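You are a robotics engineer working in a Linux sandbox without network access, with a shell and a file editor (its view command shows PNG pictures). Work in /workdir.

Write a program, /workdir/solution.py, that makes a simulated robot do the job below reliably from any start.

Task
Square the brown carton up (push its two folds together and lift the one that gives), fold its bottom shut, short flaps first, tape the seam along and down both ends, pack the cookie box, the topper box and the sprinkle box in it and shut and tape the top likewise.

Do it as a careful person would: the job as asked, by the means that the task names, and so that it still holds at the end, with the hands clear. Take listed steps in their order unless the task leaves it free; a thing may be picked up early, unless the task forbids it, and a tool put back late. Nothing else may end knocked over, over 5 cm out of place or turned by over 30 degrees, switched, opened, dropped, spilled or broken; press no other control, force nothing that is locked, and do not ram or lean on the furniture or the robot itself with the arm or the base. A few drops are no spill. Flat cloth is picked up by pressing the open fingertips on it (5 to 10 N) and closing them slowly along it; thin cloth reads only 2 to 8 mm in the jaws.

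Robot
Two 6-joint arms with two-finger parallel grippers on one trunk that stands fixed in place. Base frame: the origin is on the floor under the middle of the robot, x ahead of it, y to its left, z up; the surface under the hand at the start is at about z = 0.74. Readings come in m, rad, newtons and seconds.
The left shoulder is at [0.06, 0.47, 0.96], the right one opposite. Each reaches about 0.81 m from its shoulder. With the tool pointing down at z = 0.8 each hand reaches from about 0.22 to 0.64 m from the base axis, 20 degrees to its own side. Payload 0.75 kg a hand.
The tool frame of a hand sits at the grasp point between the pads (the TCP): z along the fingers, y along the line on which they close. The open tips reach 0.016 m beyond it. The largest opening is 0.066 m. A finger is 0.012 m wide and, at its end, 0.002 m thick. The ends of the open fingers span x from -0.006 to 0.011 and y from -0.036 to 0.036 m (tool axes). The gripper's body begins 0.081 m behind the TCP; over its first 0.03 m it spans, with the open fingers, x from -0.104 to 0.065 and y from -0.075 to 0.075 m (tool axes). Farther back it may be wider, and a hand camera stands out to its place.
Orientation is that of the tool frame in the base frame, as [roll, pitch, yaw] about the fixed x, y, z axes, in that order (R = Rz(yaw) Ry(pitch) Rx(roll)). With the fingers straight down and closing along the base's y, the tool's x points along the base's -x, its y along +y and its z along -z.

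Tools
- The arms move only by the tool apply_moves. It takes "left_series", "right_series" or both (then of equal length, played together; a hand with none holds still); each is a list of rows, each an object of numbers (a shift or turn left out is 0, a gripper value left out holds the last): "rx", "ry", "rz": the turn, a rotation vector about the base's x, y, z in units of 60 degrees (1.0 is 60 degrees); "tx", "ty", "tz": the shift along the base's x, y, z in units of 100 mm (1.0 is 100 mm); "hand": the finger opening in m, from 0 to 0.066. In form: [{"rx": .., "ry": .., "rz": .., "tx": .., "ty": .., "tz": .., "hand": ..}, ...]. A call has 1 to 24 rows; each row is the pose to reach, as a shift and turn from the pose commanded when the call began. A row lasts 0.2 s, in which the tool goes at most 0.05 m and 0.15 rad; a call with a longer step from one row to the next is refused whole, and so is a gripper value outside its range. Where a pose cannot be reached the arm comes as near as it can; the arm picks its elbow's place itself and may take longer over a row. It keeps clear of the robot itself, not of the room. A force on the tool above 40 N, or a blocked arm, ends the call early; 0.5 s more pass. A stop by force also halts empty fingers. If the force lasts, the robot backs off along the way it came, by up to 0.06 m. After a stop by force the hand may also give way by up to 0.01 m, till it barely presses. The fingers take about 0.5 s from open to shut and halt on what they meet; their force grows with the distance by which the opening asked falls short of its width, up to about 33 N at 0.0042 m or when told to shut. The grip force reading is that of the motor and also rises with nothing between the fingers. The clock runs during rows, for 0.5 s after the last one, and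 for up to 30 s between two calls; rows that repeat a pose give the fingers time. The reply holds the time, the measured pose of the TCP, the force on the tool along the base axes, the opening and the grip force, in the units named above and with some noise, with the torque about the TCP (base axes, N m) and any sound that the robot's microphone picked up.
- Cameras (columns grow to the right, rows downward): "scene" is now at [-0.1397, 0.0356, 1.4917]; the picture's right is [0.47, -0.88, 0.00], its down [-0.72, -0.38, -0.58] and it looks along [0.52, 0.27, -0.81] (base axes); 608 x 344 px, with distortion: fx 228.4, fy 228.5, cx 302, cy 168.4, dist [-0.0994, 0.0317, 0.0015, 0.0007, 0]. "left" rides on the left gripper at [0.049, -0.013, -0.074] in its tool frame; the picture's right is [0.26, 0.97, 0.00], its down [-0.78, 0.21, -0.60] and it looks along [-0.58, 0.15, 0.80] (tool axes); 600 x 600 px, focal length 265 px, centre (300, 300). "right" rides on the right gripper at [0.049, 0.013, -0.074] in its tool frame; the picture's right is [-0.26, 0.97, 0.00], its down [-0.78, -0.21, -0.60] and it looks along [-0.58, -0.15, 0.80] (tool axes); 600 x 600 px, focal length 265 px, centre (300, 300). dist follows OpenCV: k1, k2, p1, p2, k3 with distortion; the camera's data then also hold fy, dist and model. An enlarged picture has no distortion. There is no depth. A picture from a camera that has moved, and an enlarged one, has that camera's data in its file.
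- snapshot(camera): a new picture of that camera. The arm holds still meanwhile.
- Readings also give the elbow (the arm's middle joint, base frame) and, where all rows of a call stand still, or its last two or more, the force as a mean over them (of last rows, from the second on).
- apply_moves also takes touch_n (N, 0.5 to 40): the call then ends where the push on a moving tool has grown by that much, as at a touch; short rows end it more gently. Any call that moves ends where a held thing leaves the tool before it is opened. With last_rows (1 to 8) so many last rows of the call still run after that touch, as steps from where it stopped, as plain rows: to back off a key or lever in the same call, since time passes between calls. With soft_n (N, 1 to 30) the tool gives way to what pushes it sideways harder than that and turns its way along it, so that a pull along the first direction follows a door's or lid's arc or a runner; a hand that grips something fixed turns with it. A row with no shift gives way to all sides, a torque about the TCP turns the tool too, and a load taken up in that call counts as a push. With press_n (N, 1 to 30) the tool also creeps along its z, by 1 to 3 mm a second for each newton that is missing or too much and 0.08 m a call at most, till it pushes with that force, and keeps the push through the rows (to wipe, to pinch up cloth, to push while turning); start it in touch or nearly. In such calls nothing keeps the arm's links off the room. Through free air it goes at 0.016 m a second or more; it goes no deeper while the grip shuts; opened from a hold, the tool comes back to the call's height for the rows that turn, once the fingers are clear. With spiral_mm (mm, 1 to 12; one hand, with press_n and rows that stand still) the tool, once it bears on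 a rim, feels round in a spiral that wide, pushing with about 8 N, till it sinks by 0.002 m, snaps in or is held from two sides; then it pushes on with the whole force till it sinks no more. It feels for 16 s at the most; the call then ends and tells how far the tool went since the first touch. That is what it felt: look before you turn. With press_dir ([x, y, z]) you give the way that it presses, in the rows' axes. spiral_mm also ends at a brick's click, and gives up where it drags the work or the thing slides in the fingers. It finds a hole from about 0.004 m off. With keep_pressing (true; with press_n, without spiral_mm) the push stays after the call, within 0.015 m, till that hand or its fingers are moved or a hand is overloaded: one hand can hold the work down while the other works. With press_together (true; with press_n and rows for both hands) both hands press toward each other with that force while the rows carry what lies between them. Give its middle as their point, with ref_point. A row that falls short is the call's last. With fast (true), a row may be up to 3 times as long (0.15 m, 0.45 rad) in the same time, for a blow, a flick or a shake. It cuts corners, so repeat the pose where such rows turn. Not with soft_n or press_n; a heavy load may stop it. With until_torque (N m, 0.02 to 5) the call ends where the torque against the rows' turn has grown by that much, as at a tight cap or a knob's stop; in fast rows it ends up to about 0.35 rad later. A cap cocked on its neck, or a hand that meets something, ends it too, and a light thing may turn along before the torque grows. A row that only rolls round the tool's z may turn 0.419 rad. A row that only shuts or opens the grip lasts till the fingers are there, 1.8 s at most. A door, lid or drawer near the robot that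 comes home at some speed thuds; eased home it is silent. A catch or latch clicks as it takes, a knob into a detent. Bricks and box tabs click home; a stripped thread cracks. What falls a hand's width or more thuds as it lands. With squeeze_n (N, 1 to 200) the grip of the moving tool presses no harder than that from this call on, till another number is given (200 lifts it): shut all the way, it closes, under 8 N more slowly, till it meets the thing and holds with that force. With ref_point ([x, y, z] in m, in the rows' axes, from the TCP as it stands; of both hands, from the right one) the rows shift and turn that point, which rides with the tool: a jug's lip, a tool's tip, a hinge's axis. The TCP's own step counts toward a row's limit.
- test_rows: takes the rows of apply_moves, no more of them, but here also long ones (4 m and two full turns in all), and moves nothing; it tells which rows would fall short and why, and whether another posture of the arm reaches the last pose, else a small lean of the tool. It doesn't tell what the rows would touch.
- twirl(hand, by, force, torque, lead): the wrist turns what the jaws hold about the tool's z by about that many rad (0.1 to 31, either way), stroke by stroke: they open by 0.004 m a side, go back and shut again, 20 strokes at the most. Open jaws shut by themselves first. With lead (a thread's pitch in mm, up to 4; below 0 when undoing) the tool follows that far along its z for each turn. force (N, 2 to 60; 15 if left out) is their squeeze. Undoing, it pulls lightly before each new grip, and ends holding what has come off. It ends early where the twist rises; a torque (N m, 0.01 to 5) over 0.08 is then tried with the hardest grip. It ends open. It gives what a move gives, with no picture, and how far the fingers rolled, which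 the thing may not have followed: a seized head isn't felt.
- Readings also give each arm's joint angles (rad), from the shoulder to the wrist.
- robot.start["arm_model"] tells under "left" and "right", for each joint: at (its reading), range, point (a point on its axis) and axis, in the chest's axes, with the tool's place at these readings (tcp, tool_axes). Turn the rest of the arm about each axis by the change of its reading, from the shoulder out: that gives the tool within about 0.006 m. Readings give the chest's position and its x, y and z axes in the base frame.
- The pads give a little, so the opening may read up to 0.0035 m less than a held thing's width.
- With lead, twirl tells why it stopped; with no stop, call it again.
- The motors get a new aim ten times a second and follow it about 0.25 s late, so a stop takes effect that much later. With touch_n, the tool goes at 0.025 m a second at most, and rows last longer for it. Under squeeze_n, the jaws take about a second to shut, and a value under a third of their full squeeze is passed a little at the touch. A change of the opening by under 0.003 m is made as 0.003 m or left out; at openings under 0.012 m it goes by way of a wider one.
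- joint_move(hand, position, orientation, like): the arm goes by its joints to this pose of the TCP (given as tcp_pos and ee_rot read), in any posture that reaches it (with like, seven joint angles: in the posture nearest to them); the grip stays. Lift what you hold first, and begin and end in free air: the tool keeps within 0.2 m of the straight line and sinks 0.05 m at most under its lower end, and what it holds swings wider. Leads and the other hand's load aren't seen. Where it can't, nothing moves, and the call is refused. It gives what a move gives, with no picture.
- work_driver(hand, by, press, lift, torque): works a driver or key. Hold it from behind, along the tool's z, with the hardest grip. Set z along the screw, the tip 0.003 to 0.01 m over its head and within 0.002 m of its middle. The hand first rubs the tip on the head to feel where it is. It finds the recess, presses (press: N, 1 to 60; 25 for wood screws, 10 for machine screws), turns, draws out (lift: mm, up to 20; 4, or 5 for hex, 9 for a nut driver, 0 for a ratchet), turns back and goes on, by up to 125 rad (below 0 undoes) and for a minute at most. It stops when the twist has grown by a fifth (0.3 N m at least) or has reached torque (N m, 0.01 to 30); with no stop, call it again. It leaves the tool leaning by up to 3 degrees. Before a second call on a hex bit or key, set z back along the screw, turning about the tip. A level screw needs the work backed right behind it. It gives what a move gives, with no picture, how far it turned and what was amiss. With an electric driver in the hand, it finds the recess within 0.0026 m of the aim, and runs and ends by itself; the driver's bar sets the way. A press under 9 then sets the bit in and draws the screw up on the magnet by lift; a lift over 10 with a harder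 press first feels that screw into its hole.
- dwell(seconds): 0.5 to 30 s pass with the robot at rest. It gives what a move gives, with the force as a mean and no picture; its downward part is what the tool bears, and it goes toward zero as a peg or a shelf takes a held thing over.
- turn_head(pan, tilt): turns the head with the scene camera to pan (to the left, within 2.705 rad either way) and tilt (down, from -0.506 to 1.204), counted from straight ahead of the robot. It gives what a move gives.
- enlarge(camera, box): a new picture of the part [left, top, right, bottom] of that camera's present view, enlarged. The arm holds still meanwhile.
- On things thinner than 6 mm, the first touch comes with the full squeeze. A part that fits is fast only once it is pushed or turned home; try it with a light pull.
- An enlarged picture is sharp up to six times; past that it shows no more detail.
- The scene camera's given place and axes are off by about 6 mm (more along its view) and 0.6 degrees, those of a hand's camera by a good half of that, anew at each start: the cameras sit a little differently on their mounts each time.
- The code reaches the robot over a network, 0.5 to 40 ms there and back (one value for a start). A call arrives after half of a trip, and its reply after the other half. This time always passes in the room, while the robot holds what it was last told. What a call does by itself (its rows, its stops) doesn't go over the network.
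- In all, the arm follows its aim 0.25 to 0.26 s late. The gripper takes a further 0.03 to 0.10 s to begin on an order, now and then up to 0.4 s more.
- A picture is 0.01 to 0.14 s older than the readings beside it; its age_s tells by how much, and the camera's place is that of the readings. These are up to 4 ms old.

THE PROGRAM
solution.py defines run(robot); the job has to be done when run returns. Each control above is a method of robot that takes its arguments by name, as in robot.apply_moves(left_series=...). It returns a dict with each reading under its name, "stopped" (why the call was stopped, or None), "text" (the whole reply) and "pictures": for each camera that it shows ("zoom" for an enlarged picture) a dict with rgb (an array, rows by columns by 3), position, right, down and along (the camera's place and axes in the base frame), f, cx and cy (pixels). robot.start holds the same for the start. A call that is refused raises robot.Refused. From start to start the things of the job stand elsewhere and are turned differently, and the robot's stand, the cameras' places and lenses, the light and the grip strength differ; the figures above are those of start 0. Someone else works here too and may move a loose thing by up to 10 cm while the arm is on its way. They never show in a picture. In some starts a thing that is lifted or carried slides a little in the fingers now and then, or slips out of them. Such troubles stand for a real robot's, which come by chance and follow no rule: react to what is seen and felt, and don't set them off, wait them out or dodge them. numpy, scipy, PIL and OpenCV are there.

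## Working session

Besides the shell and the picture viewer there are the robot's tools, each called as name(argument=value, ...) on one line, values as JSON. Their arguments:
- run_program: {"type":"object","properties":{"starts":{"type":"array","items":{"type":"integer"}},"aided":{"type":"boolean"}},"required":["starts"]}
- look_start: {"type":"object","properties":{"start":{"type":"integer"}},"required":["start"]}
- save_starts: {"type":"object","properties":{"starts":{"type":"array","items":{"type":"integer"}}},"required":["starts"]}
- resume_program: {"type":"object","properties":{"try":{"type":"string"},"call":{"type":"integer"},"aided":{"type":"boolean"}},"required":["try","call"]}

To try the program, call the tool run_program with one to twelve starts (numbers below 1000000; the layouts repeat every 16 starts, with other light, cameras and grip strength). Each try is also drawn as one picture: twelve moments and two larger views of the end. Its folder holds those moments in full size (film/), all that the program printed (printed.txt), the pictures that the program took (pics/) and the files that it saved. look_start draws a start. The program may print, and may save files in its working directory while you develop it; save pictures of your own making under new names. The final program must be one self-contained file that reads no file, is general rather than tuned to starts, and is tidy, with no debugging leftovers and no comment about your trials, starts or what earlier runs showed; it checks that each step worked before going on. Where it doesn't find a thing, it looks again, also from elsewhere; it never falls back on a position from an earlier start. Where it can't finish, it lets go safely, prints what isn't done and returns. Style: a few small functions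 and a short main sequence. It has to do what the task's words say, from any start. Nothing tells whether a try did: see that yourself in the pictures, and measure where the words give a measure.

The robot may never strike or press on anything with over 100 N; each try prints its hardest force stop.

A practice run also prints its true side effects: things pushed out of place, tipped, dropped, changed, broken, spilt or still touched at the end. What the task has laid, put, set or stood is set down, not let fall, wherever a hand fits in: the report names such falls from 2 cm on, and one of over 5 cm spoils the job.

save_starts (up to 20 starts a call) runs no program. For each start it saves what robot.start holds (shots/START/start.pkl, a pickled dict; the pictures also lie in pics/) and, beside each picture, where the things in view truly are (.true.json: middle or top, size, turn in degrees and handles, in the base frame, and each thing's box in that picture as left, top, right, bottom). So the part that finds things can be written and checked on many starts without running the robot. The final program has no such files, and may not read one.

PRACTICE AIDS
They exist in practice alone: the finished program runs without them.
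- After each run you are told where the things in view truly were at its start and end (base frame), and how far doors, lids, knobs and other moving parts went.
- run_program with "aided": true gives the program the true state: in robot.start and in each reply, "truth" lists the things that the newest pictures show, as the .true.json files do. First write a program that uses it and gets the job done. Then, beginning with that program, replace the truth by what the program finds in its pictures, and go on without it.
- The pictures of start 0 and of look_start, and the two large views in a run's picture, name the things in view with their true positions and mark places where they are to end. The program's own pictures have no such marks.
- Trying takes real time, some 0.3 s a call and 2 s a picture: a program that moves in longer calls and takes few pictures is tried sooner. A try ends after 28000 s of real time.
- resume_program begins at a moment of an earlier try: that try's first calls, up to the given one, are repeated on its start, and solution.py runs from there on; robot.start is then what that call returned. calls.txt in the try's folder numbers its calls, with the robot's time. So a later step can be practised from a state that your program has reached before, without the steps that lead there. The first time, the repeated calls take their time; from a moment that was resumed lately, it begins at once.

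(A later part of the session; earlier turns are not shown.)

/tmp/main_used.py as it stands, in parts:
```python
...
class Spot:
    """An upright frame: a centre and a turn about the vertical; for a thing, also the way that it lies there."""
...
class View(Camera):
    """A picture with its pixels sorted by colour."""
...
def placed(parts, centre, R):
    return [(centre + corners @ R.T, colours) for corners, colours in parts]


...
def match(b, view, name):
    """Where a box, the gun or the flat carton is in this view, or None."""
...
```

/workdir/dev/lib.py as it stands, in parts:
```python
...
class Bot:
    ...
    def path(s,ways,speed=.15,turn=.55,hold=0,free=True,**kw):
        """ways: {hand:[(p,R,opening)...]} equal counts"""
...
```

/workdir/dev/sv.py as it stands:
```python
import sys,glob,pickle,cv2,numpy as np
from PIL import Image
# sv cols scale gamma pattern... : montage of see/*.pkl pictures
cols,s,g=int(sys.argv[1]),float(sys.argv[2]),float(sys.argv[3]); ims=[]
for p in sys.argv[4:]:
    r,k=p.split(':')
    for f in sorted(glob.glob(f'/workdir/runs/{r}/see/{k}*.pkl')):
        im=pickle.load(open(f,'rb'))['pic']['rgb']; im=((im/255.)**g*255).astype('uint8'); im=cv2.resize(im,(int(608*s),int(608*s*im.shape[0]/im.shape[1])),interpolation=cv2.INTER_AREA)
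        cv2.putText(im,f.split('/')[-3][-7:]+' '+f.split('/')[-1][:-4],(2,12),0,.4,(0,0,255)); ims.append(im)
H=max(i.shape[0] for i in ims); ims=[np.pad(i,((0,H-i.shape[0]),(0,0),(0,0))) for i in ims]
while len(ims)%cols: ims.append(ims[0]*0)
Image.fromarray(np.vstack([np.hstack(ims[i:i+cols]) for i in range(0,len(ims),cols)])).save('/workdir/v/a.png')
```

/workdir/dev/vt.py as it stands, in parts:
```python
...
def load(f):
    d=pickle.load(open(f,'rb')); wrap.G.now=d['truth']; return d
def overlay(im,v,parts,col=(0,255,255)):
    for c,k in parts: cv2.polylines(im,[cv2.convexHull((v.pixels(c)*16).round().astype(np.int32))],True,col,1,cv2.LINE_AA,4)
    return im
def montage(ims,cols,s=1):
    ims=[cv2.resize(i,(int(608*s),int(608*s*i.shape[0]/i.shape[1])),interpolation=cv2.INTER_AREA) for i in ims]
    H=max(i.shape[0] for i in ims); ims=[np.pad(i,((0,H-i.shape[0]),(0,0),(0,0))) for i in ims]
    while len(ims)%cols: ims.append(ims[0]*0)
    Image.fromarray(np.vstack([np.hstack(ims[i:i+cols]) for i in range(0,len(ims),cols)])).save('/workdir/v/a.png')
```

```bash
cd /workdir; for d in runs/06[2-9]_* runs/07*; do f=$d/log.txt; [ -f $f ] || f=$d/printed.txt; if grep -q "left the tool" $f 2>/dev/null; then echo "$d: $(grep -B3 -m1 'Trouble.*left the tool' $f | cut -c1-90 | tr '\n' '|')"; fi; done; ls -d runs/06[2-9]_* runs/07* | wc -l
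```

```text
runs/062_start34: [163] cut [-130 5 30] true[-127 -12 -1] cant[3 2] lag[2 1 -4] sh[6 -4 -1] Tq0.63 w22.2 c[5|  !! 164 None {'heard': 'snap'}|  !! 165 stopped in row 16 (right hand): the held thing left the tool; the commanded pose |Trouble: stopped in row 16 (right hand): the held thing left the tool; the commanded pose |
runs/062_start35: [288 572s] top shut: Bb90 Bt90 Bw91 fb90 ft90 lb90 lt92 lw89 rb90 rt90 rw89 c=[514 -71 790|[296 583s] gun gripped: Bb90 Bt90 Bw91 fb90 ft90 lb90 lt92 rb90 rt90 rw89 c=[514 -71 790] |  !! 297 stopped in row 8 (right hand): the held thing left the tool; the commanded pose i|Trouble: stopped in row 8 (right hand): the held thing left the tool; the commanded pose i|
runs/066_start29: [218 402s] astride: Bt-44 Bw88 ft-50 c=[368 31 790] y-19 t0 l[1 -1 0]w66 coo[-0.6 1.4 27.4|[220 405s] gripped: Bt-44 Bw88 ft-50 c=[368 31 790] y-19 t0 l[2 -1 0]w55 coo[-1.7 5.4 15.9|  !! 221 stopped in row 5 (left hand): the held thing left the tool; the commanded pose is|Trouble: stopped in row 5 (left hand): the held thing left the tool; the commanded pose is|
runs/066_start41: [357] cut [-130 5 30] true[-147 -9 -3] cant[0 0] lag[5 5 2] sh[-11 -11 0]+0 Tq0.51 w22.4 c|  !! 358 None {'heard': 'snap'}|  !! 359 stopped in row 20 (right hand): the held thing left the tool; the commanded pose |Trouble: stopped in row 20 (right hand): the held thing left the tool; the commanded pose |
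runs/066_start44: [215 368s] astride: Bb90 Bt-45 Bw89 ft-51 c=[366 20 790] y-19 t0 l[0 1 0]w66 coo[-8.3 6.3 |[217 371s] gripped: Bb90 Bt-45 Bw89 ft-51 c=[366 20 790] y-19 t0 l[-1 2 1]w55 coo[-6.6 3.5|  !! 218 stopped in row 5 (left hand): the held thing left the tool; the commanded pose is|Trouble: stopped in row 5 (left hand): the held thing left the tool; the commanded pose is|
runs/068_start45: [71 164s] end gripped: lw2 c=[337 168 746] y-40 t89 r[1 0 2]w22 |[73 172s] hung: Bw178 lw2 c=[337 169 748] y10 t90 r[-2 1 5]w22 |  !! 74 stopped in row 20 (right hand): the held thing left the tool; the commanded pose i|Trouble: stopped in row 20 (right hand): the held thing left the tool; the commanded pose |
runs/069_start44: [353 590s] trouble: Bb90 Bt90 Bw90 fb90 ft90 lb90 lt90 lw90 rb90 rt90 c=[507 -52 790] y-42|  !! 354 None {'heard': 'snap'}|  !! 355 stopped in row 22 (right hand): the held thing left the tool; the commanded pose |Trouble: stopped in row 22 (right hand): the held thing left the tool; the commanded pose |
runs/069_start47: [179 294s] end gripped: fb90 rw92 c=[384 7 864] y-27 t0 r[1 1 2]w22 |[180 299s] hung: Bb90 Bw88 fb90 lb94 lw92 rb94 rw92 c=[384 8 864] y-27 t0 r[-1 2 4]w22 |  !! 181 stopped in row 18 (right hand): the held thing left the tool; the commanded pose |Trouble: stopped in row 18 (right hand): the held thing left the tool; the commanded pose |
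runs/069_start55:  see[63] gun [633 -216]-25 q0.89 err[1 -4]0.8|[66 133s] end gripped: Bt1 Bw178 lw2 c=[397 -46 748] y-18 t90 r[5 1 4]w22 |  !! 67 stopped in row 15 (right hand): the held thing left the tool; the commanded pose i|Trouble: stopped in row 15 (right hand): the held thing left the tool; the commanded pose |
runs/071_start54: [234 404s] astride: Bb90 Bt-45 Bw89 lb91 lt1 lw91 rb90 rw91 c=[389 18 790] y-20 t0 l[1 0 0|[236 408s] gripped: Bb90 Bt-45 Bw89 lb91 lt1 lw91 rb90 rw91 c=[389 18 790] y-20 t0 l[1 1 1|  !! 237 stopped in row 4 (left hand): the held thing left the tool; the commanded pose is|Trouble: stopped in row 4 (left hand): the held thing left the tool; the commanded pose is|
runs/073_start61: [419 769s] gun gripped: Bb90 Bt89 Bw88 fb90 ft90 lb90 lt91 rb90 rt90 rw92 c=[502 -13 790] |[420 772s] reared: Bb90 Bt89 Bw88 fb90 ft90 lb90 lt91 rb90 rt90 rw92 c=[502 -13 790] y-43 |  !! 422 stopped in row 4 (right hand): the held thing left the tool; the commanded pose i|Trouble: stopped in row 4 (right hand): the held thing left the tool; the commanded pose i|
runs/074_start1000: Trouble: stopped in row 5 (left hand): the held thing left the tool; the commanded pose is|
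runs/074_start1001: Trouble: stopped in row 13 (right hand): the held thing left the tool; the commanded pose |
runs/076_start64: [118 217s] end gripped: Bb90 Bw88 fb90 ft2 lb94 lt1 lw92 rb94 rw92 c=[381 6 864] y-27 t0 l|[120 224s] hung: Bb90 Bw88 fb90 ft2 lb94 lt1 lw92 rb94 rw92 c=[381 6 864] y-27 t0 l[7 2 -1|  !! 121 stopped in row 20 (right hand): the held thing left the tool; the commanded pose |Trouble: stopped in row 20 (right hand): the held thing left the tool; the commanded pose |
runs/076_start67: [377 812s] end gripped: Bb90 Bt90 Bw89 fb90 ft90 lb90 lt91 rb90 rt90 rw91 c=[510 -59 790] |[379 820s] hung: Bb90 Bt90 Bw89 fb90 ft90 lb90 lt91 rb90 rt90 rw91 c=[510 -59 790] y-47 t0|  !! 380 stopped in row 11 (right hand): the held thing left the tool; the commanded pose |Trouble: stopped in row 11 (right hand): the held thing left the tool; the commanded pose |
runs/076_start71:  see[129] gun [632 -95]103 q0.91 err[1 3]-1.9|[132 274s] end gripped: Bb90 Bt12 Bw89 fb91 ft-4 lb94 lt1 lw91 rb98 rw91 c=[399 17 863] y-|  !! 133 stopped in row 5 (right hand): the held thing left the tool; the commanded pose i|Trouble: stopped in row 5 (right hand): the held thing left the tool; the commanded pose i|
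96
```

```bash
cd /workdir; ls runs/076_start65/see | tr '\n' ' ' | cut -c1-900; python dev/sv.py 3 0.8 1 076_start65:128 076_start65:129 076_start65:230 076_start65:268 076_start68:136 076_start68:145 076_start68:254 076_start70:127 076_start70:148 076_start71:123 076_start71:148 076_start64:359
```

```text
002_survey_s.pkl 005_survey_z.pkl 007_survey_z.pkl 009_survey_z.pkl 011_survey_z.pkl 013_survey_z.pkl 015_survey_z.pkl 017_survey_z.pkl 019_survey_l.pkl 020_survey_r.pkl 022_open_z.pkl 028_open_z.pkl 034_open_z.pkl 040_open_z.pkl 051_open_z.pkl 069_open_z.pkl 070_stand_z.pkl 079_stand_z.pkl 080_tuck_z.pkl 086_shut_z.pkl 093_shut_z.pkl 107_tape_z.pkl 109_tape_z.pkl 113_tape_z.pkl 126_tape_z.pkl 128_tape_z.pkl 129_tape_z.pkl 130_tape_r.pkl 131_tape_l.pkl 133_tape_s.pkl 134_tape_z.pkl 136_tape_s.pkl 138_tape_s.pkl 139_tape_z.pkl 141_tape_s.pkl 147_tape_z.pkl 149_tape_z.pkl 150_tape_z.pkl 151_tape_r.pkl 152_tape_l.pkl 154_tape_s.pkl 155_tape_z.pkl 157_tape_s.pkl 159_tape_s.pkl 160_tape_z.pkl 162_tape_s.pkl 168_tape_z.pkl 170_tape_z.pkl 171_tape_z.pkl 172_tape_r.pkl 173_tape_l.pkl 175_tape_s.pkl 176_tape_z.pkl 178_tape_s.pkl 180_tape_s.pkl 181_tape_z.pkl 183_tape_s.pkl 189_tape_z.pkl 191_tape
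```

View /workdir/v/a.png

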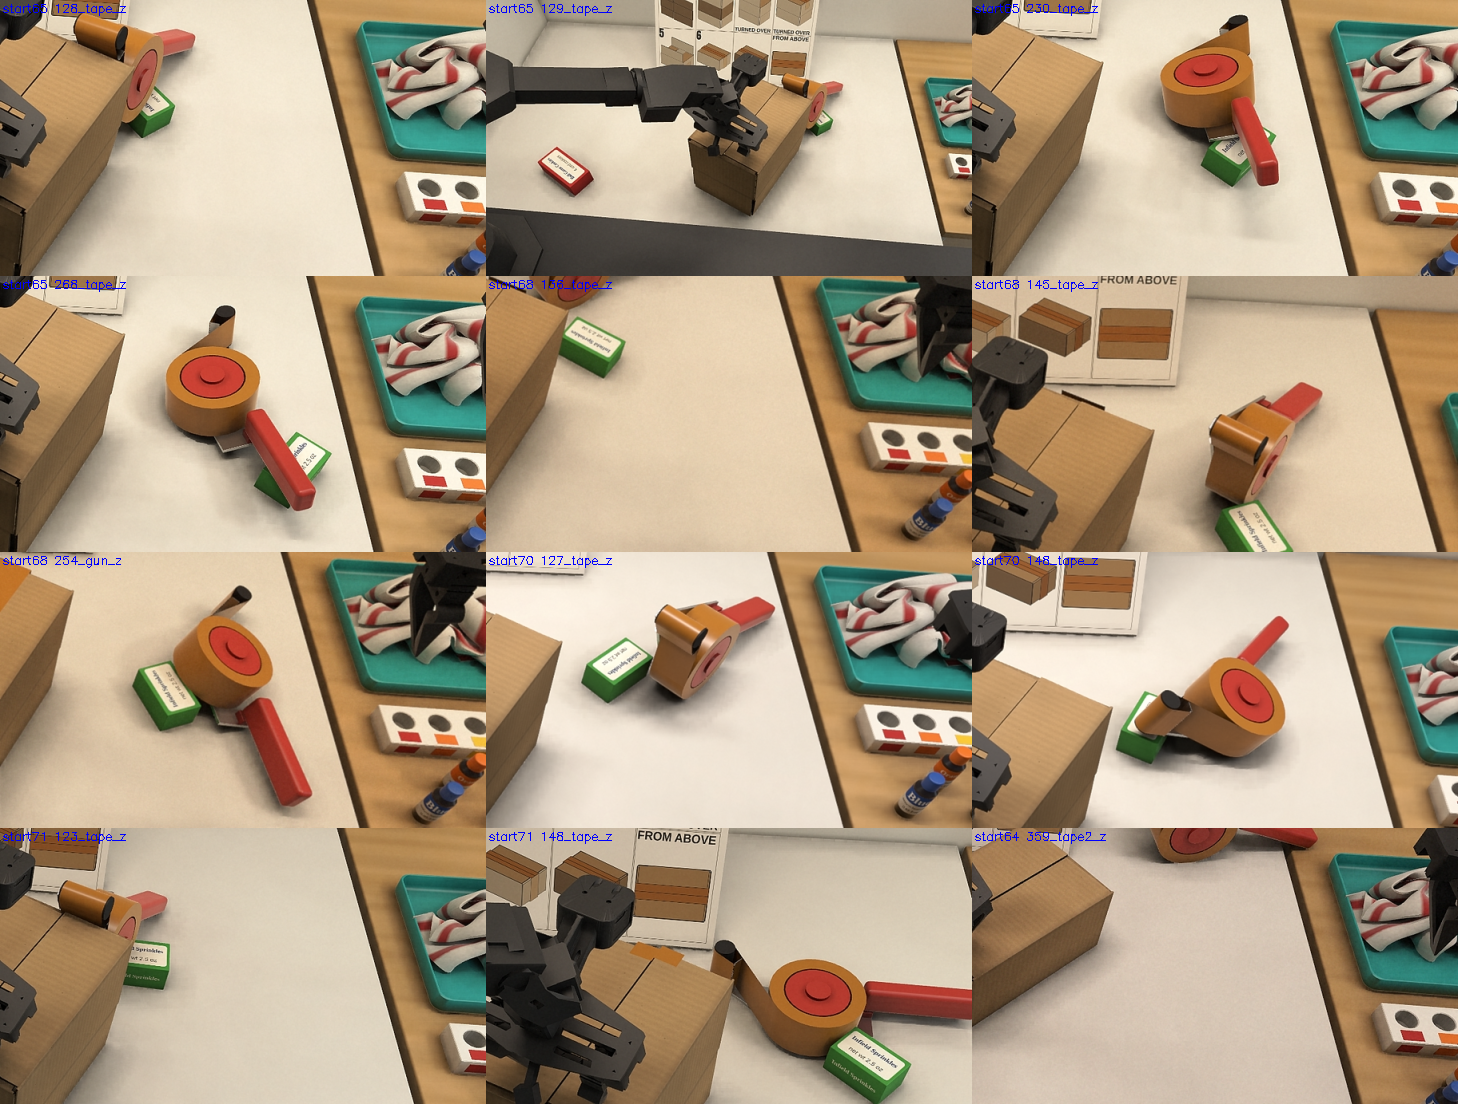

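```bash
cd /workdir; cat > /tmp/l.py <<'E'
import json,glob,numpy as np,pickle,re,sys
sys.path.insert(0,'dev')
for s in range(16):
    f=glob.glob(f'shots/{s}/pics/*scene.true.json')[0]
    t=json.load(open(f)); t=t if isinstance(t,list) else t.get('things',t)
    d={x['name']:x for x in t}
    print(s,' '.join(f"{n[:3]}({d[n]['centre'][0]:.2f},{d[n]['centre'][1]:+.2f},{d[n].get('yaw',0):+4.0f})" for n in ('cookie box','topper box','sprinkle box','red tape gun','brown carton front wall') if n in d),[ (n[:8],np.round(d[n]['centre'][:2],2).tolist()) for n in d if 'leaf' in n or 'sheet' in n or 'instr' in n])
print(list(d))
for r in sorted(glob.glob('runs/07[36]_*')):
    f=sorted(glob.glob(r+'/see/*_tape_z.pkl'))
    if f:
        p=pickle.load(open(f[0],'rb')); print(r[5:],int(r.split('start')[1])%16,' '.join(f"{n[:3]}({c[0]:.2f},{c[1]:+.2f})" for n,(c,y) in p['at'].items()))
E
python /tmp/l.py
```

```text
0 coo(0.59,+0.17,+154) top(0.59,+0.39,-179) spr(0.59,-0.13, +13) red(0.47,-0.30, +20) []
1 coo(0.34,+0.42, +58) top(0.61,+0.37, -74) spr(0.49,-0.10, +51) red(0.47,-0.26,  +9) []
2 coo(0.42,+0.38,-104) top(0.71,+0.41, +91) spr(0.69,-0.28,+101) red(0.45,-0.28, +10) []
3 coo(0.31,+0.33, -99) top(0.51,+0.23, +64) spr(0.57,-0.11,+128) red(0.42,-0.28,  -1) [('carton l', [0.74, 0.12])]
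4 coo(0.34,+0.44, -24) top(0.60,+0.21, -17) spr(0.58,-0.16, +57) red(0.43,-0.33, +14) []
5 coo(0.30,+0.40,-134) top(0.54,+0.36,-118) spr(0.62,-0.10,+102) red(0.46,-0.32,  +2) []
6 coo(0.72,+0.32,-143) top(0.69,+0.15, +50) spr(0.63,-0.19,+139) red(0.53,-0.34,  +8) []
7 coo(0.39,+0.32,-148) top(0.51,+0.26,+104) spr(0.63,-0.06, -57) []
8 coo(0.44,+0.34,  +0) top(0.61,+0.23,-118) spr(0.62,-0.11, -77) red(0.45,-0.32, +10) []
9 coo(0.36,+0.36,-105) top(0.62,+0.26, +78) spr(0.54,-0.16,  +6) red(0.46,-0.32,  +4) []
10 coo(0.55,+0.38,-126) top(0.39,+0.39, -60) spr(0.55,-0.14, +77) red(0.45,-0.32,  +0) []
11 coo(0.62,+0.21,-132) top(0.62,+0.43, +88) spr(0.51,-0.18,+169) red(0.45,-0.32, +10) []
12 coo(0.38,+0.41, -59) top(0.62,+0.36, -39) spr(0.55,-0.12, +45) red(0.44,-0.31, +18) []
13 coo(0.45,+0.41,+170) top(0.60,+0.28, +12) spr(0.57,-0.07,  -8) red(0.41,-0.21,  +0) []
14 coo(0.32,+0.35,+106) top(0.67,+0.39,-119) spr(0.68,-0.23,+101) red(0.40,-0.31, +25) []
15 coo(0.40,+0.35, +34) top(0.60,+0.41, +54) spr(0.66,-0.22, +99) []
['brown carton', 'cookie box', 'brown carton inside', 'topper box', 'sprinkle box', 'brown carton back bottom flap', 'brown carton front bottom flap', 'brown carton left bottom flap', 'brown carton back wall', 'brown carton left wall', 'brown carton left top flap', 'brown carton back top flap', 'brown carton front top flap']
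073_start13 13 gun(0.42,-0.21) coo(0.53,+0.42) top(0.60,+0.28) spr(0.55,-0.18) car(0.38,+0.02)
073_start24 8 gun(0.45,-0.32) coo(0.44,+0.45) top(0.54,+0.32) spr(0.54,-0.18) car(0.38,+0.01)
073_start39 7 gun(0.54,-0.27) coo(0.34,+0.47) top(0.51,+0.32) spr(0.56,-0.15) car(0.37,+0.01)
073_start46 14 gun(0.41,-0.31) coo(0.34,+0.48) top(0.63,+0.44) spr(0.62,-0.39) car(0.37,+0.02)
073_start48 0 gun(0.47,-0.30) coo(0.52,+0.30) top(0.59,+0.39) spr(0.54,-0.16) car(0.37,+0.01)
073_start50 2 gun(0.45,-0.28) coo(0.50,+0.38) top(0.62,+0.41) spr(0.63,-0.42) car(0.37,+0.01)
073_start52 4 gun(0.43,-0.32) coo(0.34,+0.47) top(0.52,+0.29) spr(0.55,-0.17) car(0.37,+0.02)
073_start57 9 gun(0.45,-0.33) coo(0.31,+0.43) top(0.59,+0.27) spr(0.53,-0.16) car(0.37,+0.01)
073_start58 10 gun(0.45,-0.32) coo(0.55,+0.39) top(0.39,+0.48) spr(0.55,-0.18) car(0.37,+0.01)
073_start60 12 gun(0.45,-0.31) coo(0.37,+0.49) top(0.62,+0.37) spr(0.55,-0.19) car(0.38,+0.01)
073_start61 13 gun(0.42,-0.21) coo(0.53,+0.41) top(0.60,+0.28) spr(0.56,-0.18) car(0.38,+0.03)
073_start63 15 gun(0.46,-0.33) coo(0.49,+0.44) top(0.60,+0.42) spr(0.58,-0.23) car(0.38,+0.01)
076_start1001 9 gun(0.45,-0.33) coo(0.30,+0.43) top(0.59,+0.26) spr(0.53,-0.16) car(0.37,+0.01)
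076_start1006 14 gun(0.41,-0.31) coo(0.26,+0.37) top(0.63,+0.46) spr(0.62,-0.39) car(0.37,+0.02)
076_start24 8 gun(0.45,-0.32) coo(0.53,+0.34) top(0.59,+0.26) spr(0.54,-0.18) car(0.38,+0.01)
076_start61 13 gun(0.42,-0.21) coo(0.53,+0.41) top(0.60,+0.28) spr(0.56,-0.18) car(0.38,+0.03)
076_start64 0 gun(0.47,-0.30) coo(0.52,+0.30) top(0.59,+0.39) spr(0.54,-0.17) car(0.37,+0.01)
076_start65 1 gun(0.47,-0.26) coo(0.32,+0.43) top(0.61,+0.38) spr(0.53,-0.15) car(0.38,+0.01)
076_start66 2 gun(0.45,-0.28) coo(0.50,+0.37) top(0.63,+0.41) spr(0.62,-0.42) car(0.37,+0.01)
076_start67 3 gun(0.43,-0.28) coo(0.28,+0.34) top(0.56,+0.30) spr(0.56,-0.20) car(0.38,+0.01)
076_start68 4 gun(0.43,-0.32) coo(0.34,+0.48) top(0.52,+0.29) spr(0.54,-0.17) car(0.37,+0.01)
076_start69 5 gun(0.48,-0.32) coo(0.32,+0.45) top(0.55,+0.36) spr(0.55,-0.18) car(0.37,+0.02)
076_start70 6 gun(0.54,-0.33) coo(0.63,+0.39) top(0.53,+0.30) spr(0.58,-0.22) car(0.40,+0.01)
076_start71 7 gun(0.55,-0.27) coo(0.33,+0.45) top(0.51,+0.31) spr(0.56,-0.15) car(0.37,+0.01)
```

View /workdir/start0/pics/000_scene.png

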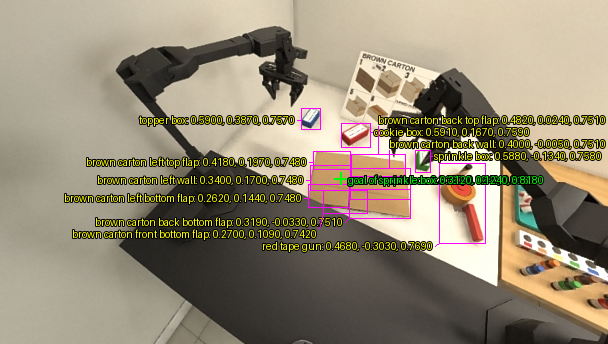

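```bash
cd /workdir; for r in 062_start34 062_start35 066_start41 069_start44 073_start61; do echo == $r; grep -A9 -m1 "Trouble.*left the tool" runs/$r/log.txt | cut -c1-140; done; ls runs/062_start34/film | tail -3; python - <<'E'
import glob,cv2,numpy as np
ims=[]
for r in '062_start34 062_start35 066_start41 074_start1001'.split():
    f=sorted(glob.glob(f'/workdir/runs/{r}/film/*'))
    print(r,[x.split('/')[-1] for x in f[-3:]])
    for x in f[-2:]:
        im=cv2.imread(x); ims.append(cv2.resize(im,(480,int(480*im.shape[0]/im.shape[1]))))
H=max(i.shape[0] for i in ims); ims=[np.pad(i,((0,H-i.shape[0]),(0,0),(0,0))) for i in ims]
cv2.imwrite('/workdir/v/a.png',np.vstack([np.hstack(ims[i:i+4]) for i in (0,4)]))
E
```

```text
== 062_start34
Trouble: stopped in row 16 (right hand): the held thing left the tool; the commanded pose is now the measured one
[165 288s] trouble: Bb91 Bt1 Bw90 fb90 lb95 lw90 rb94 rw90 c=[387 10 864] y-27 t0 l[0 0 0]w0 r[0 0 0]w0 
 see[171] carton bottom shut [387 10] -26 skew1 fl0,0 q0.92 err[-1 1]0.6
[171 298s] bottom shut: Bb91 Bw90 fb90 lb95 lw90 c=[388 9 864] y-27 t0 
 see[175] tape@right [13 13 13 13]
 see[175] tape@right [16 16 16 16 16 16 16 16 16 16 16 16 16 16 16 16 16 16 16 16 16 16 16 16]
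 see[175] tape@right [11 10 11 10]
== gun call 175 t=308 rt=810
 see[176] gun [659 -122]-31 q0.14 err[117 -40]149.2
 see[176] gun [473 -8]250 q0.30 err[303 -154]69.8
== 062_start35
Trouble: stopped in row 8 (right hand): the held thing left the tool; the commanded pose is now the measured one
[297 586s] trouble: Bb90 Bt89 Bw91 fb90 ft88 lb90 lt92 rb90 rt90 rw89 c=[514 -71 790] y-44 t0 l[0 0 0]w60 r[0 0 0]w0 
 see[300] carton top shut [508 -64] -44 skew0 fl-45,-45 q0.92 err[-6 8]0.1
[300 592s] top shut: Bb90 Bt87 Bw91 fb90 ft86 lb90 lt92 lw89 rb90 rt90 rw89 c=[514 -72 790] y-44 t0 l[0 0 -2]w60 
 see[302] gun [427 -276]-20 q0.92 err[-6 4]-0.0
  ?? 304 right limit [ 0.487  0.155  2.    -3.037 -0.898  0.775] [ 0.383 -0.281  0.883]
[308 606s] gun gripped: Bb90 Bt78 Bw91 fb90 ft76 lb90 lt92 rb90 rt89 rw89 c=[514 -71 790] y-44 t0 l[2 2 -9]w60 r[1 0 0]w22 
[309 608s] reared: Bb90 Bt78 Bw91 fb90 ft76 lb90 lt92 rb90 rt89 rw89 c=[514 -71 790] y-44 t0 l[2 2 -9]w60 r[-2 2 3]w22 
 see[314] roller err[-6 0] 0 5 q0.78
[314] felt top [85 62 -35] true[82 -25 69] cant[-4 -6] lag[-2 -3 -4] sh[0 -45 21] Tq0.57 w21.6 c[6 -7 0]-0 g[-43 -7 -21] 
== 066_start41
Trouble: stopped in row 20 (right hand): the held thing left the tool; the commanded pose is now the measured one
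[359 608s] trouble: Bb90 Bt90 Bw88 fb90 ft90 lb90 lt90 lw92 rb90 rt90 c=[509 -54 790] y-52 t0 l[0 0 0]w0 r[0 0 0]w0 
 see[366] carton top shut [505 -55] -52 skew0 fl-45,-45 q0.97
[366 620s] top shut: ft90 lt90 
 see[370] tape@right [14 13 13 13]
 see[370] tape@right [16 8 0 0 0 0 0 1 16 16 16 16 16 16 16 16 16 16 16 16 16 17 16 17]
 see[370] tape@right [10 10 11 10]
 see[371] carton top shut [505 -55] -51 skew0 fl-45,-45 q0.97 err[-4 -1]0.4
[371 626s] top shut: ft90 lt90 lw92 c=[509 -54 790] y-52 t0 
 see[374] gun [477 -301]-37 q0.52 err[8 9]-1.4
== 069_start44
Trouble: stopped in row 22 (right hand): the held thing left the tool; the commanded pose is now the measured one
[355 596s] trouble: Bb90 Bt90 Bw90 fb90 ft90 lb90 lt90 lw90 rb90 rt90 rw90 c=[507 -52 790] y-42 t0 l[0 0 0]w0 r[0 0 0]w0 
 see[362] carton top shut [508 -46] -42 skew0 fl-45,-45 q0.95
[362 608s] top shut: ft90 
 see[363] gun [523 -248]-42 q0.89 err[5 6]0.7
[366 618s] end gripped: Bb90 Bt90 fb90 ft90 lb90 lt90 lw90 rb90 rt90 rw90 c=[507 -51 790] y-42 t0 r[2 1 4]w22 
[368 625s] hung: Bt90 Bw90 fb90 ft90 lb90 lt90 lw90 rt90 c=[508 -50 790] y-42 t0 r[0 0 10]w22 
[370 633s] laid: fb90 ft90 lb90 lw90 c=[508 -50 790] y-42 t0 r[-1 -1 -7]w22 
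 see[374] gun [449 -313]17 q0.92 err[7 2]-1.2
[380 647s] gun gripped: fb90 ft90 lb90 lt90 lw90 c=[508 -50 790] y-42 t0 r[0 1 -1]w22 
== 073_start61
Trouble: stopped in row 4 (right hand): the held thing left the tool; the commanded pose is now the measured one
[422 777s] trouble: Bb90 Bt87 Bw88 fb90 ft89 lb90 lt91 lw92 rb90 rt90 rw92 c=[502 -13 790] y-43 t0 l[0 0 0]w60 r[0 0 0]w0 
 see[426] carton top shut [504 -14] -43 skew-0 fl-0,0 q0.94 err[2 -1]-0.4
[426 781s] top shut: Bb90 Bt85 Bw88 fb90 ft88 lb90 lt91 lw92 rb90 rt90 rw92 c=[502 -13 790] y-43 t0 l[0 0 -1]w60 
 see[428] gun [606 -52]-8 q0.00 err[-75 198]41.3
 see[428] gun [676 -266]143E q0.87 err[133 111]-167.7
 see[432] gun [609 -259]141E q0.61 err[6 3]1.0
 see[432] gun [609 -258]142E q0.61 err[6 3]1.7
 see[433] gun [714 -284]103B q0.66 err[-90 -44]-37.4
 see[433] gun [609 -258]142E q0.63 err[7 3]2.1
09_280s.png
10_314s.png
11_356s.png
062_start34 ['09_280s.png', '10_314s.png', '11_356s.png']
062_start35 ['09_596s.png', '10_699s.png', '11_791s.png']
066_start41 ['09_671s.png', '10_786s.png', '11_890s.png']
074_start1001 ['09_308s.png', '10_374s.png', '11_448s.png']
```

View /workdir/v/a.png

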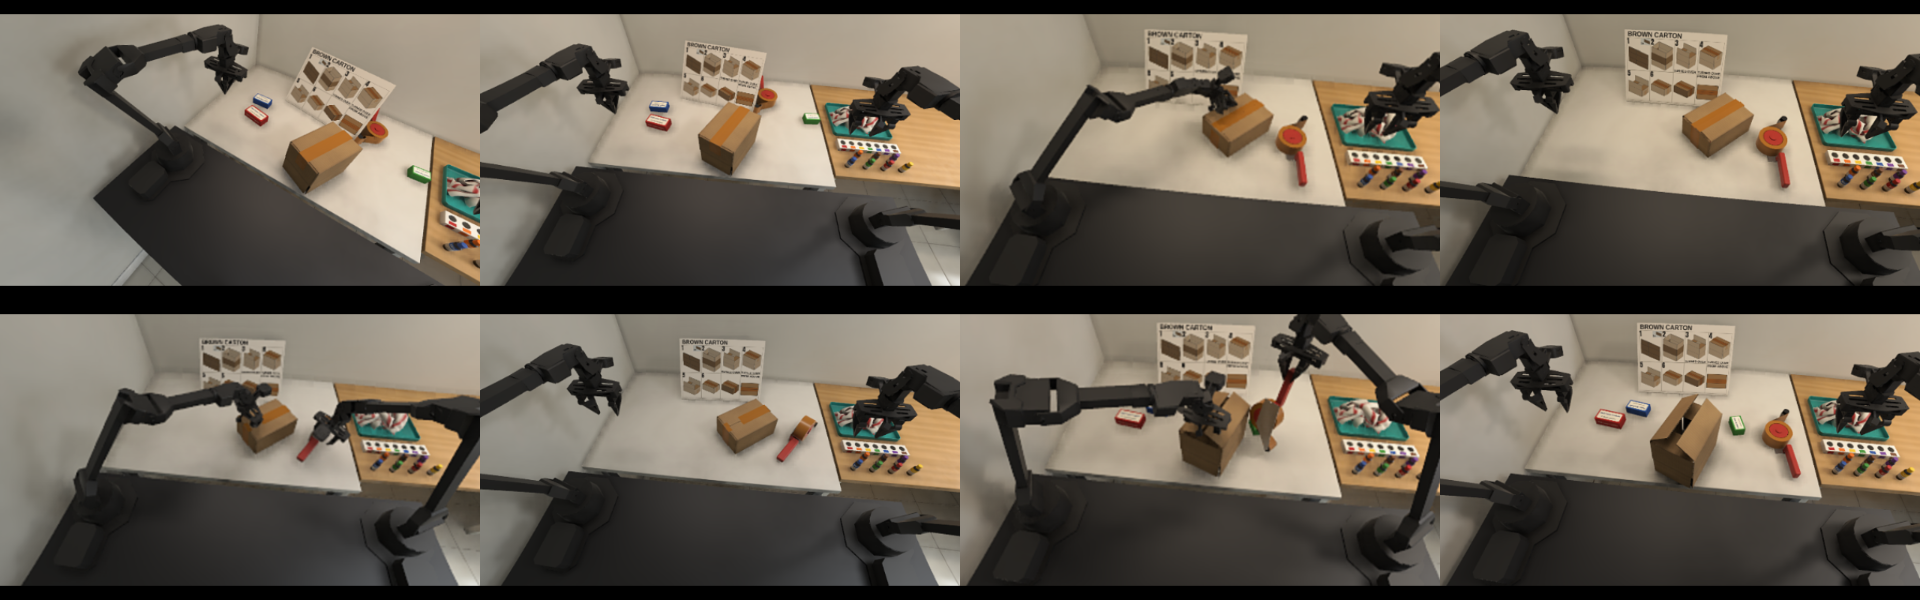

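```bash
cd /workdir; cat /tmp/q3.py; cat dev/vt.py; cat dev/ed.py; cat dev/build.py; nproc; for s in 65 68 70 71 64 69; do ls runs/076_start$s/see | grep -E "tape|gun" | tr '\n' ' ' | sed 's/.pkl//g; s/_tape//g' | cut -c1-600; echo; done
```

```text
import sys,re,types; sys.path.insert(0,'/workdir/dev')
from vt import *
from multiprocessing import Pool
def job(f):
    d=load(f); v=m.View(d['pic'],d['mount']['scene']); out=[]
    b=types.SimpleNamespace(at={k:m.Spot(*x) for k,x in d['at'].items()},right_end=-.35)
    m.seen=lambda b,n,val,q:out.append((np.round(val,3),round(q,2)))
    t0=time.time(); s=m.match(b,v,'gun'); im=d['pic']['rgb'].copy()
    if s: overlay(im,v,m.placed(m.gun_parts(s.lie),s.c,s.R))
    t=d['truth'].get('red tape gun',{})
    return f'{f[5:16]} {f.split("/")[-1][:9]} {out} true {t.get("centre")} {t.get("yaw")} {time.time()-t0:.1f}s',im
fs=[g for a in sys.argv[1:] for g in glob.glob('runs/%s/see/%s_*z.pkl'%tuple(a.split(':')))]
R=Pool(2).map(job,fs)
for o,_ in R: print(o)
montage([r[1] for r in R],3,.66)
import sys,glob,pickle,time,os; sys.path.insert(0,'/workdir/dev')
import numpy as np,cv2,wrap
from PIL import Image
os.chdir('/workdir/v'); m=wrap.build('abcdef'); os.chdir('/workdir')
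PAL=np.array([(255,255,255),(150,110,70),(255,150,0),(255,0,0),(0,0,255),(0,200,0),(40,40,40)],'uint8')
def load(f):
    d=pickle.load(open(f,'rb')); wrap.G.now=d['truth']; return d
def overlay(im,v,parts,col=(0,255,255)):
    for c,k in parts: cv2.polylines(im,[cv2.convexHull((v.pixels(c)*16).round().astype(np.int32))],True,col,1,cv2.LINE_AA,4)
    return im
def montage(ims,cols,s=1):
    ims=[cv2.resize(i,(int(608*s),int(608*s*i.shape[0]/i.shape[1])),interpolation=cv2.INTER_AREA) for i in ims]
    H=max(i.shape[0] for i in ims); ims=[np.pad(i,((0,H-i.shape[0]),(0,0),(0,0))) for i in ims]
    while len(ims)%cols: ims.append(ims[0]*0)
    Image.fromarray(np.vstack([np.hstack(ims[i:i+cols]) for i in range(0,len(ims),cols)])).save('/workdir/v/a.png')
def sub(f,a,b):
    f='/workdir/'+f; s=open(f).read(); assert s.count(a)==1,(a,s.count(a)); open(f,'w').write(s.replace(a,b))
def cut(f,a,b,new):
    """replace from the start of a up to (not including) b"""
    f='/workdir/'+f; s=open(f).read(); assert s.count(a)==1,(a,s.count(a)); i=s.index(a); j=s.index(b,i+1) if b else len(s); open(f,'w').write(s[:i]+new+s[j:])
"""writes the final self-contained file"""
import glob,re,sys,ast
src=''.join(open(f).read() for f in sorted(glob.glob('/workdir/src/*.py')))
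out=[l for l in src.split('\n') if not re.match(r'\s*(note|seen)\(',l)]
s='\n'.join(out)
s=re.sub(r'JOINT_RANGE = .*\n.*\n','',s)
ast.parse(s)
open(sys.argv[1] if len(sys.argv)>1 else '/workdir/solution.py','w').write(s); print(len(s.split('\n')),'lines')
2
107_z 109_z 113_z 126_z 128_z 129_z 130_r 131_l 133_s 134_z 136_s 138_s 139_z 141_s 147_z 149_z 150_z 151_r 152_l 154_s 155_z 157_s 159_s 160_z 162_s 168_z 170_z 171_z 172_r 173_l 175_s 176_z 178_s 180_s 181_z 183_s 189_z 191_z 198_z 209_z 210_z 211_r 212_l 214_s 215_z 217_s 219_s 220_z 222_s 228_z 230_z 231_z 232_r 236_z 237_z 238_r 246_z 248_z 255_z 259_z 266_z 268_z 272_z 278_z 282_z 

103_z 105_z 109_z 119_z 134_z 136_z 137_z 141_z 145_z 149_z 153_z 157_z 161_z 177_z 179_z 183_z 194_z 208_z 224_z 249_z 250_z 252_r 254_gun_z 258_gun_z 262_gun_z 266_gun_z 270_gun_z 274_gun_z 278_gun_z 287_gun_z 291_gun_z 295_gun_z 299_gun_z 303_gun_z 307_gun_z 311_gun_z 320_gun_z 324_gun_z 328_gun_z 332_gun_z 336_gun_z 340_gun_z 344_gun_z 353_gun_z 357_gun_z 361_gun_z 365_gun_z 369_gun_z 373_gun_z 377_gun_z 386_gun_z 390_gun_z 394_gun_z 398_gun_z 402_gun_z 406_gun_z 410_gun_z 419_gun_z 423_gun_z 427_gun_z 431_gun_z 435_gun_z 439_gun_z 443_gun_z 452_gun_z 456_gun_z 460_gun_z 464_gun_z 468_gun_

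109_z 111_z 115_z 125_z 127_z 131_z 132_z 133_r 134_l 136_s 137_z 139_s 141_s 142_z 144_s 148_z 149_z 150_r 151_l 153_s 154_z 156_s 158_s 159_z 161_s 166_z 168_z 169_z 170_r 171_l 173_s 174_z 176_s 178_s 179_z 181_s 186_z 188_z 189_z 190_r 191_l 193_s 194_z 196_s 198_s 199_z 201_s 206_z 208_z 209_z 210_r 211_l 213_s 214_z 216_s 218_s 219_z 221_s 226_z 228_z 229_z 230_r 231_l 233_s 234_z 236_s 238_s 239_z 241_s 246_z 248_z 249_z 250_r 251_l 253_s 254_z 256_s 258_s 259_z 261_s 266_z 268_z 269_z 270_r 271_l 273_s 274_z 276_s 278_s 279_z 281_s 

103_z 105_z 109_z 121_z 123_z 124_z 125_r 129_z 139_z 141_z 148_z 160_z 162_z 172_z 176_z 180_z 184_z 188_z 192_z 200_z 202_z 206_z 210_z 214_z 218_z 222_z 226_z 234_z 236_z 240_z 244_z 248_z 252_z 256_z 260_z 268_z 270_z 274_z 278_z 282_z 286_z 290_z 294_z 302_z 304_z 308_z 312_z 316_z 320_z 324_z 328_z 

097_z 099_z 103_z 113_z 115_z 126_z 128_z 129_z 130_r 137_z 148_z 152_z 162_z 176_z 192_z 217_z 218_z 220_r 222_gun_z 3382_z 3402_z 3442_z 3572_z 3592_z 3632_z 3672_z 3752_z 3772_z 3852_z 3872_z 3952_z 3972_z 

109_z 111_z 115_z 126_z 140_z 156_z 185_z 186_z 188_r 190_z 193_z 202_z 203_z 205_z 206_z 207_r 214_z 215_z 216_r 217_l 219_s 220_z 222_s 224_s 225_z 227_s 232_z 235_z 236_z 237_r 245_z 246_z 247_r 248_l 250_s 251_z 253_s 257_z 258_z 259_r 260_l 262_s 263_z 265_s 267_s 268_z 270_s 276_z 277_z 279_z 280_z 281_r 282_l 284_s 285_z 287_s 289_s 290_z 292_s 297_z 299_z 300_z 301_r 302_l 304_s 305_z 307_s 309_s 310_z 312_s 317_z 319_z 320_z 321_r 322_l 324_s 325_z 327_s 329_s 330_z 332_s 337_z 339_z 340_z 341_r 342_l 344_s 345_z 347_s 349_s 350_z 352_s 
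```

```bash
cd /workdir; cp -r src src_076; cat > /tmp/q4.py <<'E'
import sys,re,types; sys.path.insert(0,'/workdir/dev')
from vt import *
from multiprocessing import Pool
X,Y,Z=np.eye(3)
def job(f):
    d=load(f); v=m.View(d['pic'],d['mount']['scene']); out=[]
    b=types.SimpleNamespace(at={k:m.Spot(*x) for k,x in d['at'].items()},right_end=-.45)
    m.seen=lambda b,n,val,q:out.append((val,round(q,2)))
    s=m.match(b,v,'gun'); im=d['pic']['rgb'].copy(); (x,y,yaw,lie),q=out[-1]
    lies=m.LOOKS['gun'][0]
    def model(x,y,yaw,lie,pitch,roll):
        parts=lies[round(lie)]; R=m.rot(Z,yaw)@m.rot(Y,pitch)@m.rot(X,roll); allp=np.vstack([c for c,_ in parts])
        return m.placed(parts,m.vec(x,y,.769+allp[:,2].min()-(allp@R[2]).min()),R)
    t0=time.time()
    val,q2=v.fit(model,[(x,y,yaw+a,l,0,0) for l in range(4) for a in (0,90,180,-90)],(.01,.01,7,1e-9,6,8),(m.DARK,m.CARD),held_back=(0,0,0,0,20,20))
    overlay(im,v,model(*val))
    t=d['truth'].get('red tape gun',{})
    return f'{f[5:16]} {f.split("/")[-1][:4]} {np.round([x*1e3,y*1e3,yaw,lie]).astype(int)} q{q} -> {np.round(val*(1e3,1e3,1,1,1,1)).astype(int)} q{q2:.2f} true {t.get("centre")} {t.get("yaw")} {time.time()-t0:.1f}s',im
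fs=[g for a in sys.argv[1:] for k in a.split(':')[1].split(',') for g in glob.glob('runs/%s/see/%s_*z.pkl'%(a.split(':')[0],k))]
R=Pool(2).map(job,fs)
for o,_ in R: print(o)
montage([r[1] for r in R],4,.66)
E
python /tmp/q4.py 076_start65:109,129,198,230,268 076_start68:141,145,254 076_start70:131,148 076_start71:124,148,162,176,202 076_start64:359 | sed 's/  */ /g'
```

```text
076_start65 109_ [ 473 -264 9 0] q0.93 -> [ 473 -264 9 0 0 0] q0.93 true None None 2.3s
076_start65 129_ [623 -86 6 2] q0.46 -> [623 -86 6 2 0 0] q0.46 true None None 1.2s
076_start65 198_ [ 559 -188 104 0] q0.93 -> [ 558 -188 105 0 -1 0] q0.94 true None None 2.3s
076_start65 230_ [ 545 -281 11 0] q0.6 -> [ 514 -270 0 0 18 -19] q0.83 true None None 2.2s
076_start65 268_ [ 490 -255 21 0] q0.88 -> [ 479 -252 16 0 6 -7] q0.93 true None None 2.7s
076_start68 141_ [ 619 -211 138 3] q0.78 -> [ 616 -209 140 3 -1 1] q0.80 true None None 2.4s
076_start68 145_ [ 577 -263 148 3] q0.74 -> [ 577 -262 148 3 0 0] q0.75 true None None 2.5s
076_start68 254_ [ 438 -322 30 2] q0.85 -> [ 439 -327 8 0 0 22] q0.92 true [0.445, -0.331, 0.78] 12.0 2.7s
076_start70 131_ [ 664 -268 134 3] q0.63 -> [ 645 -275 143 3 -3 37] q0.91 true None None 2.8s
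076_start70 148_ [ 663 -294 148 0] q0.68 -> [ 644 -283 148 0 -10 -23] q0.94 true None None 2.4s
076_start71 124_ [573 -52 256 2] q0.18 -> [573 -52 256 2 0 0] q0.18 true [0.564, -0.111, 0.815] 151.0 1.3s
076_start71 148_ [ 588 -255 86 0] q0.93 -> [ 588 -255 86 0 0 0] q0.93 true None None 2.5s
076_start71 162_ [ 598 -322 7 0] q0.96 -> [ 597 -322 6 0 0 0] q0.96 true None None 2.3s
076_start71 176_ [ 568 -300 57 2] q0.84 -> [ 575 -304 31 0 2 17] q0.91 true None None 2.5s
076_start71 202_ [ 565 -299 59 2] q0.84 -> [ 559 -298 56 2 -2 -19] q0.88 true None None 2.4s
076_start64 359_ [ 720 -347 100 3] q0.96 -> [ 720 -348 99 3 3 0] q0.97 true None None 1.1s
```

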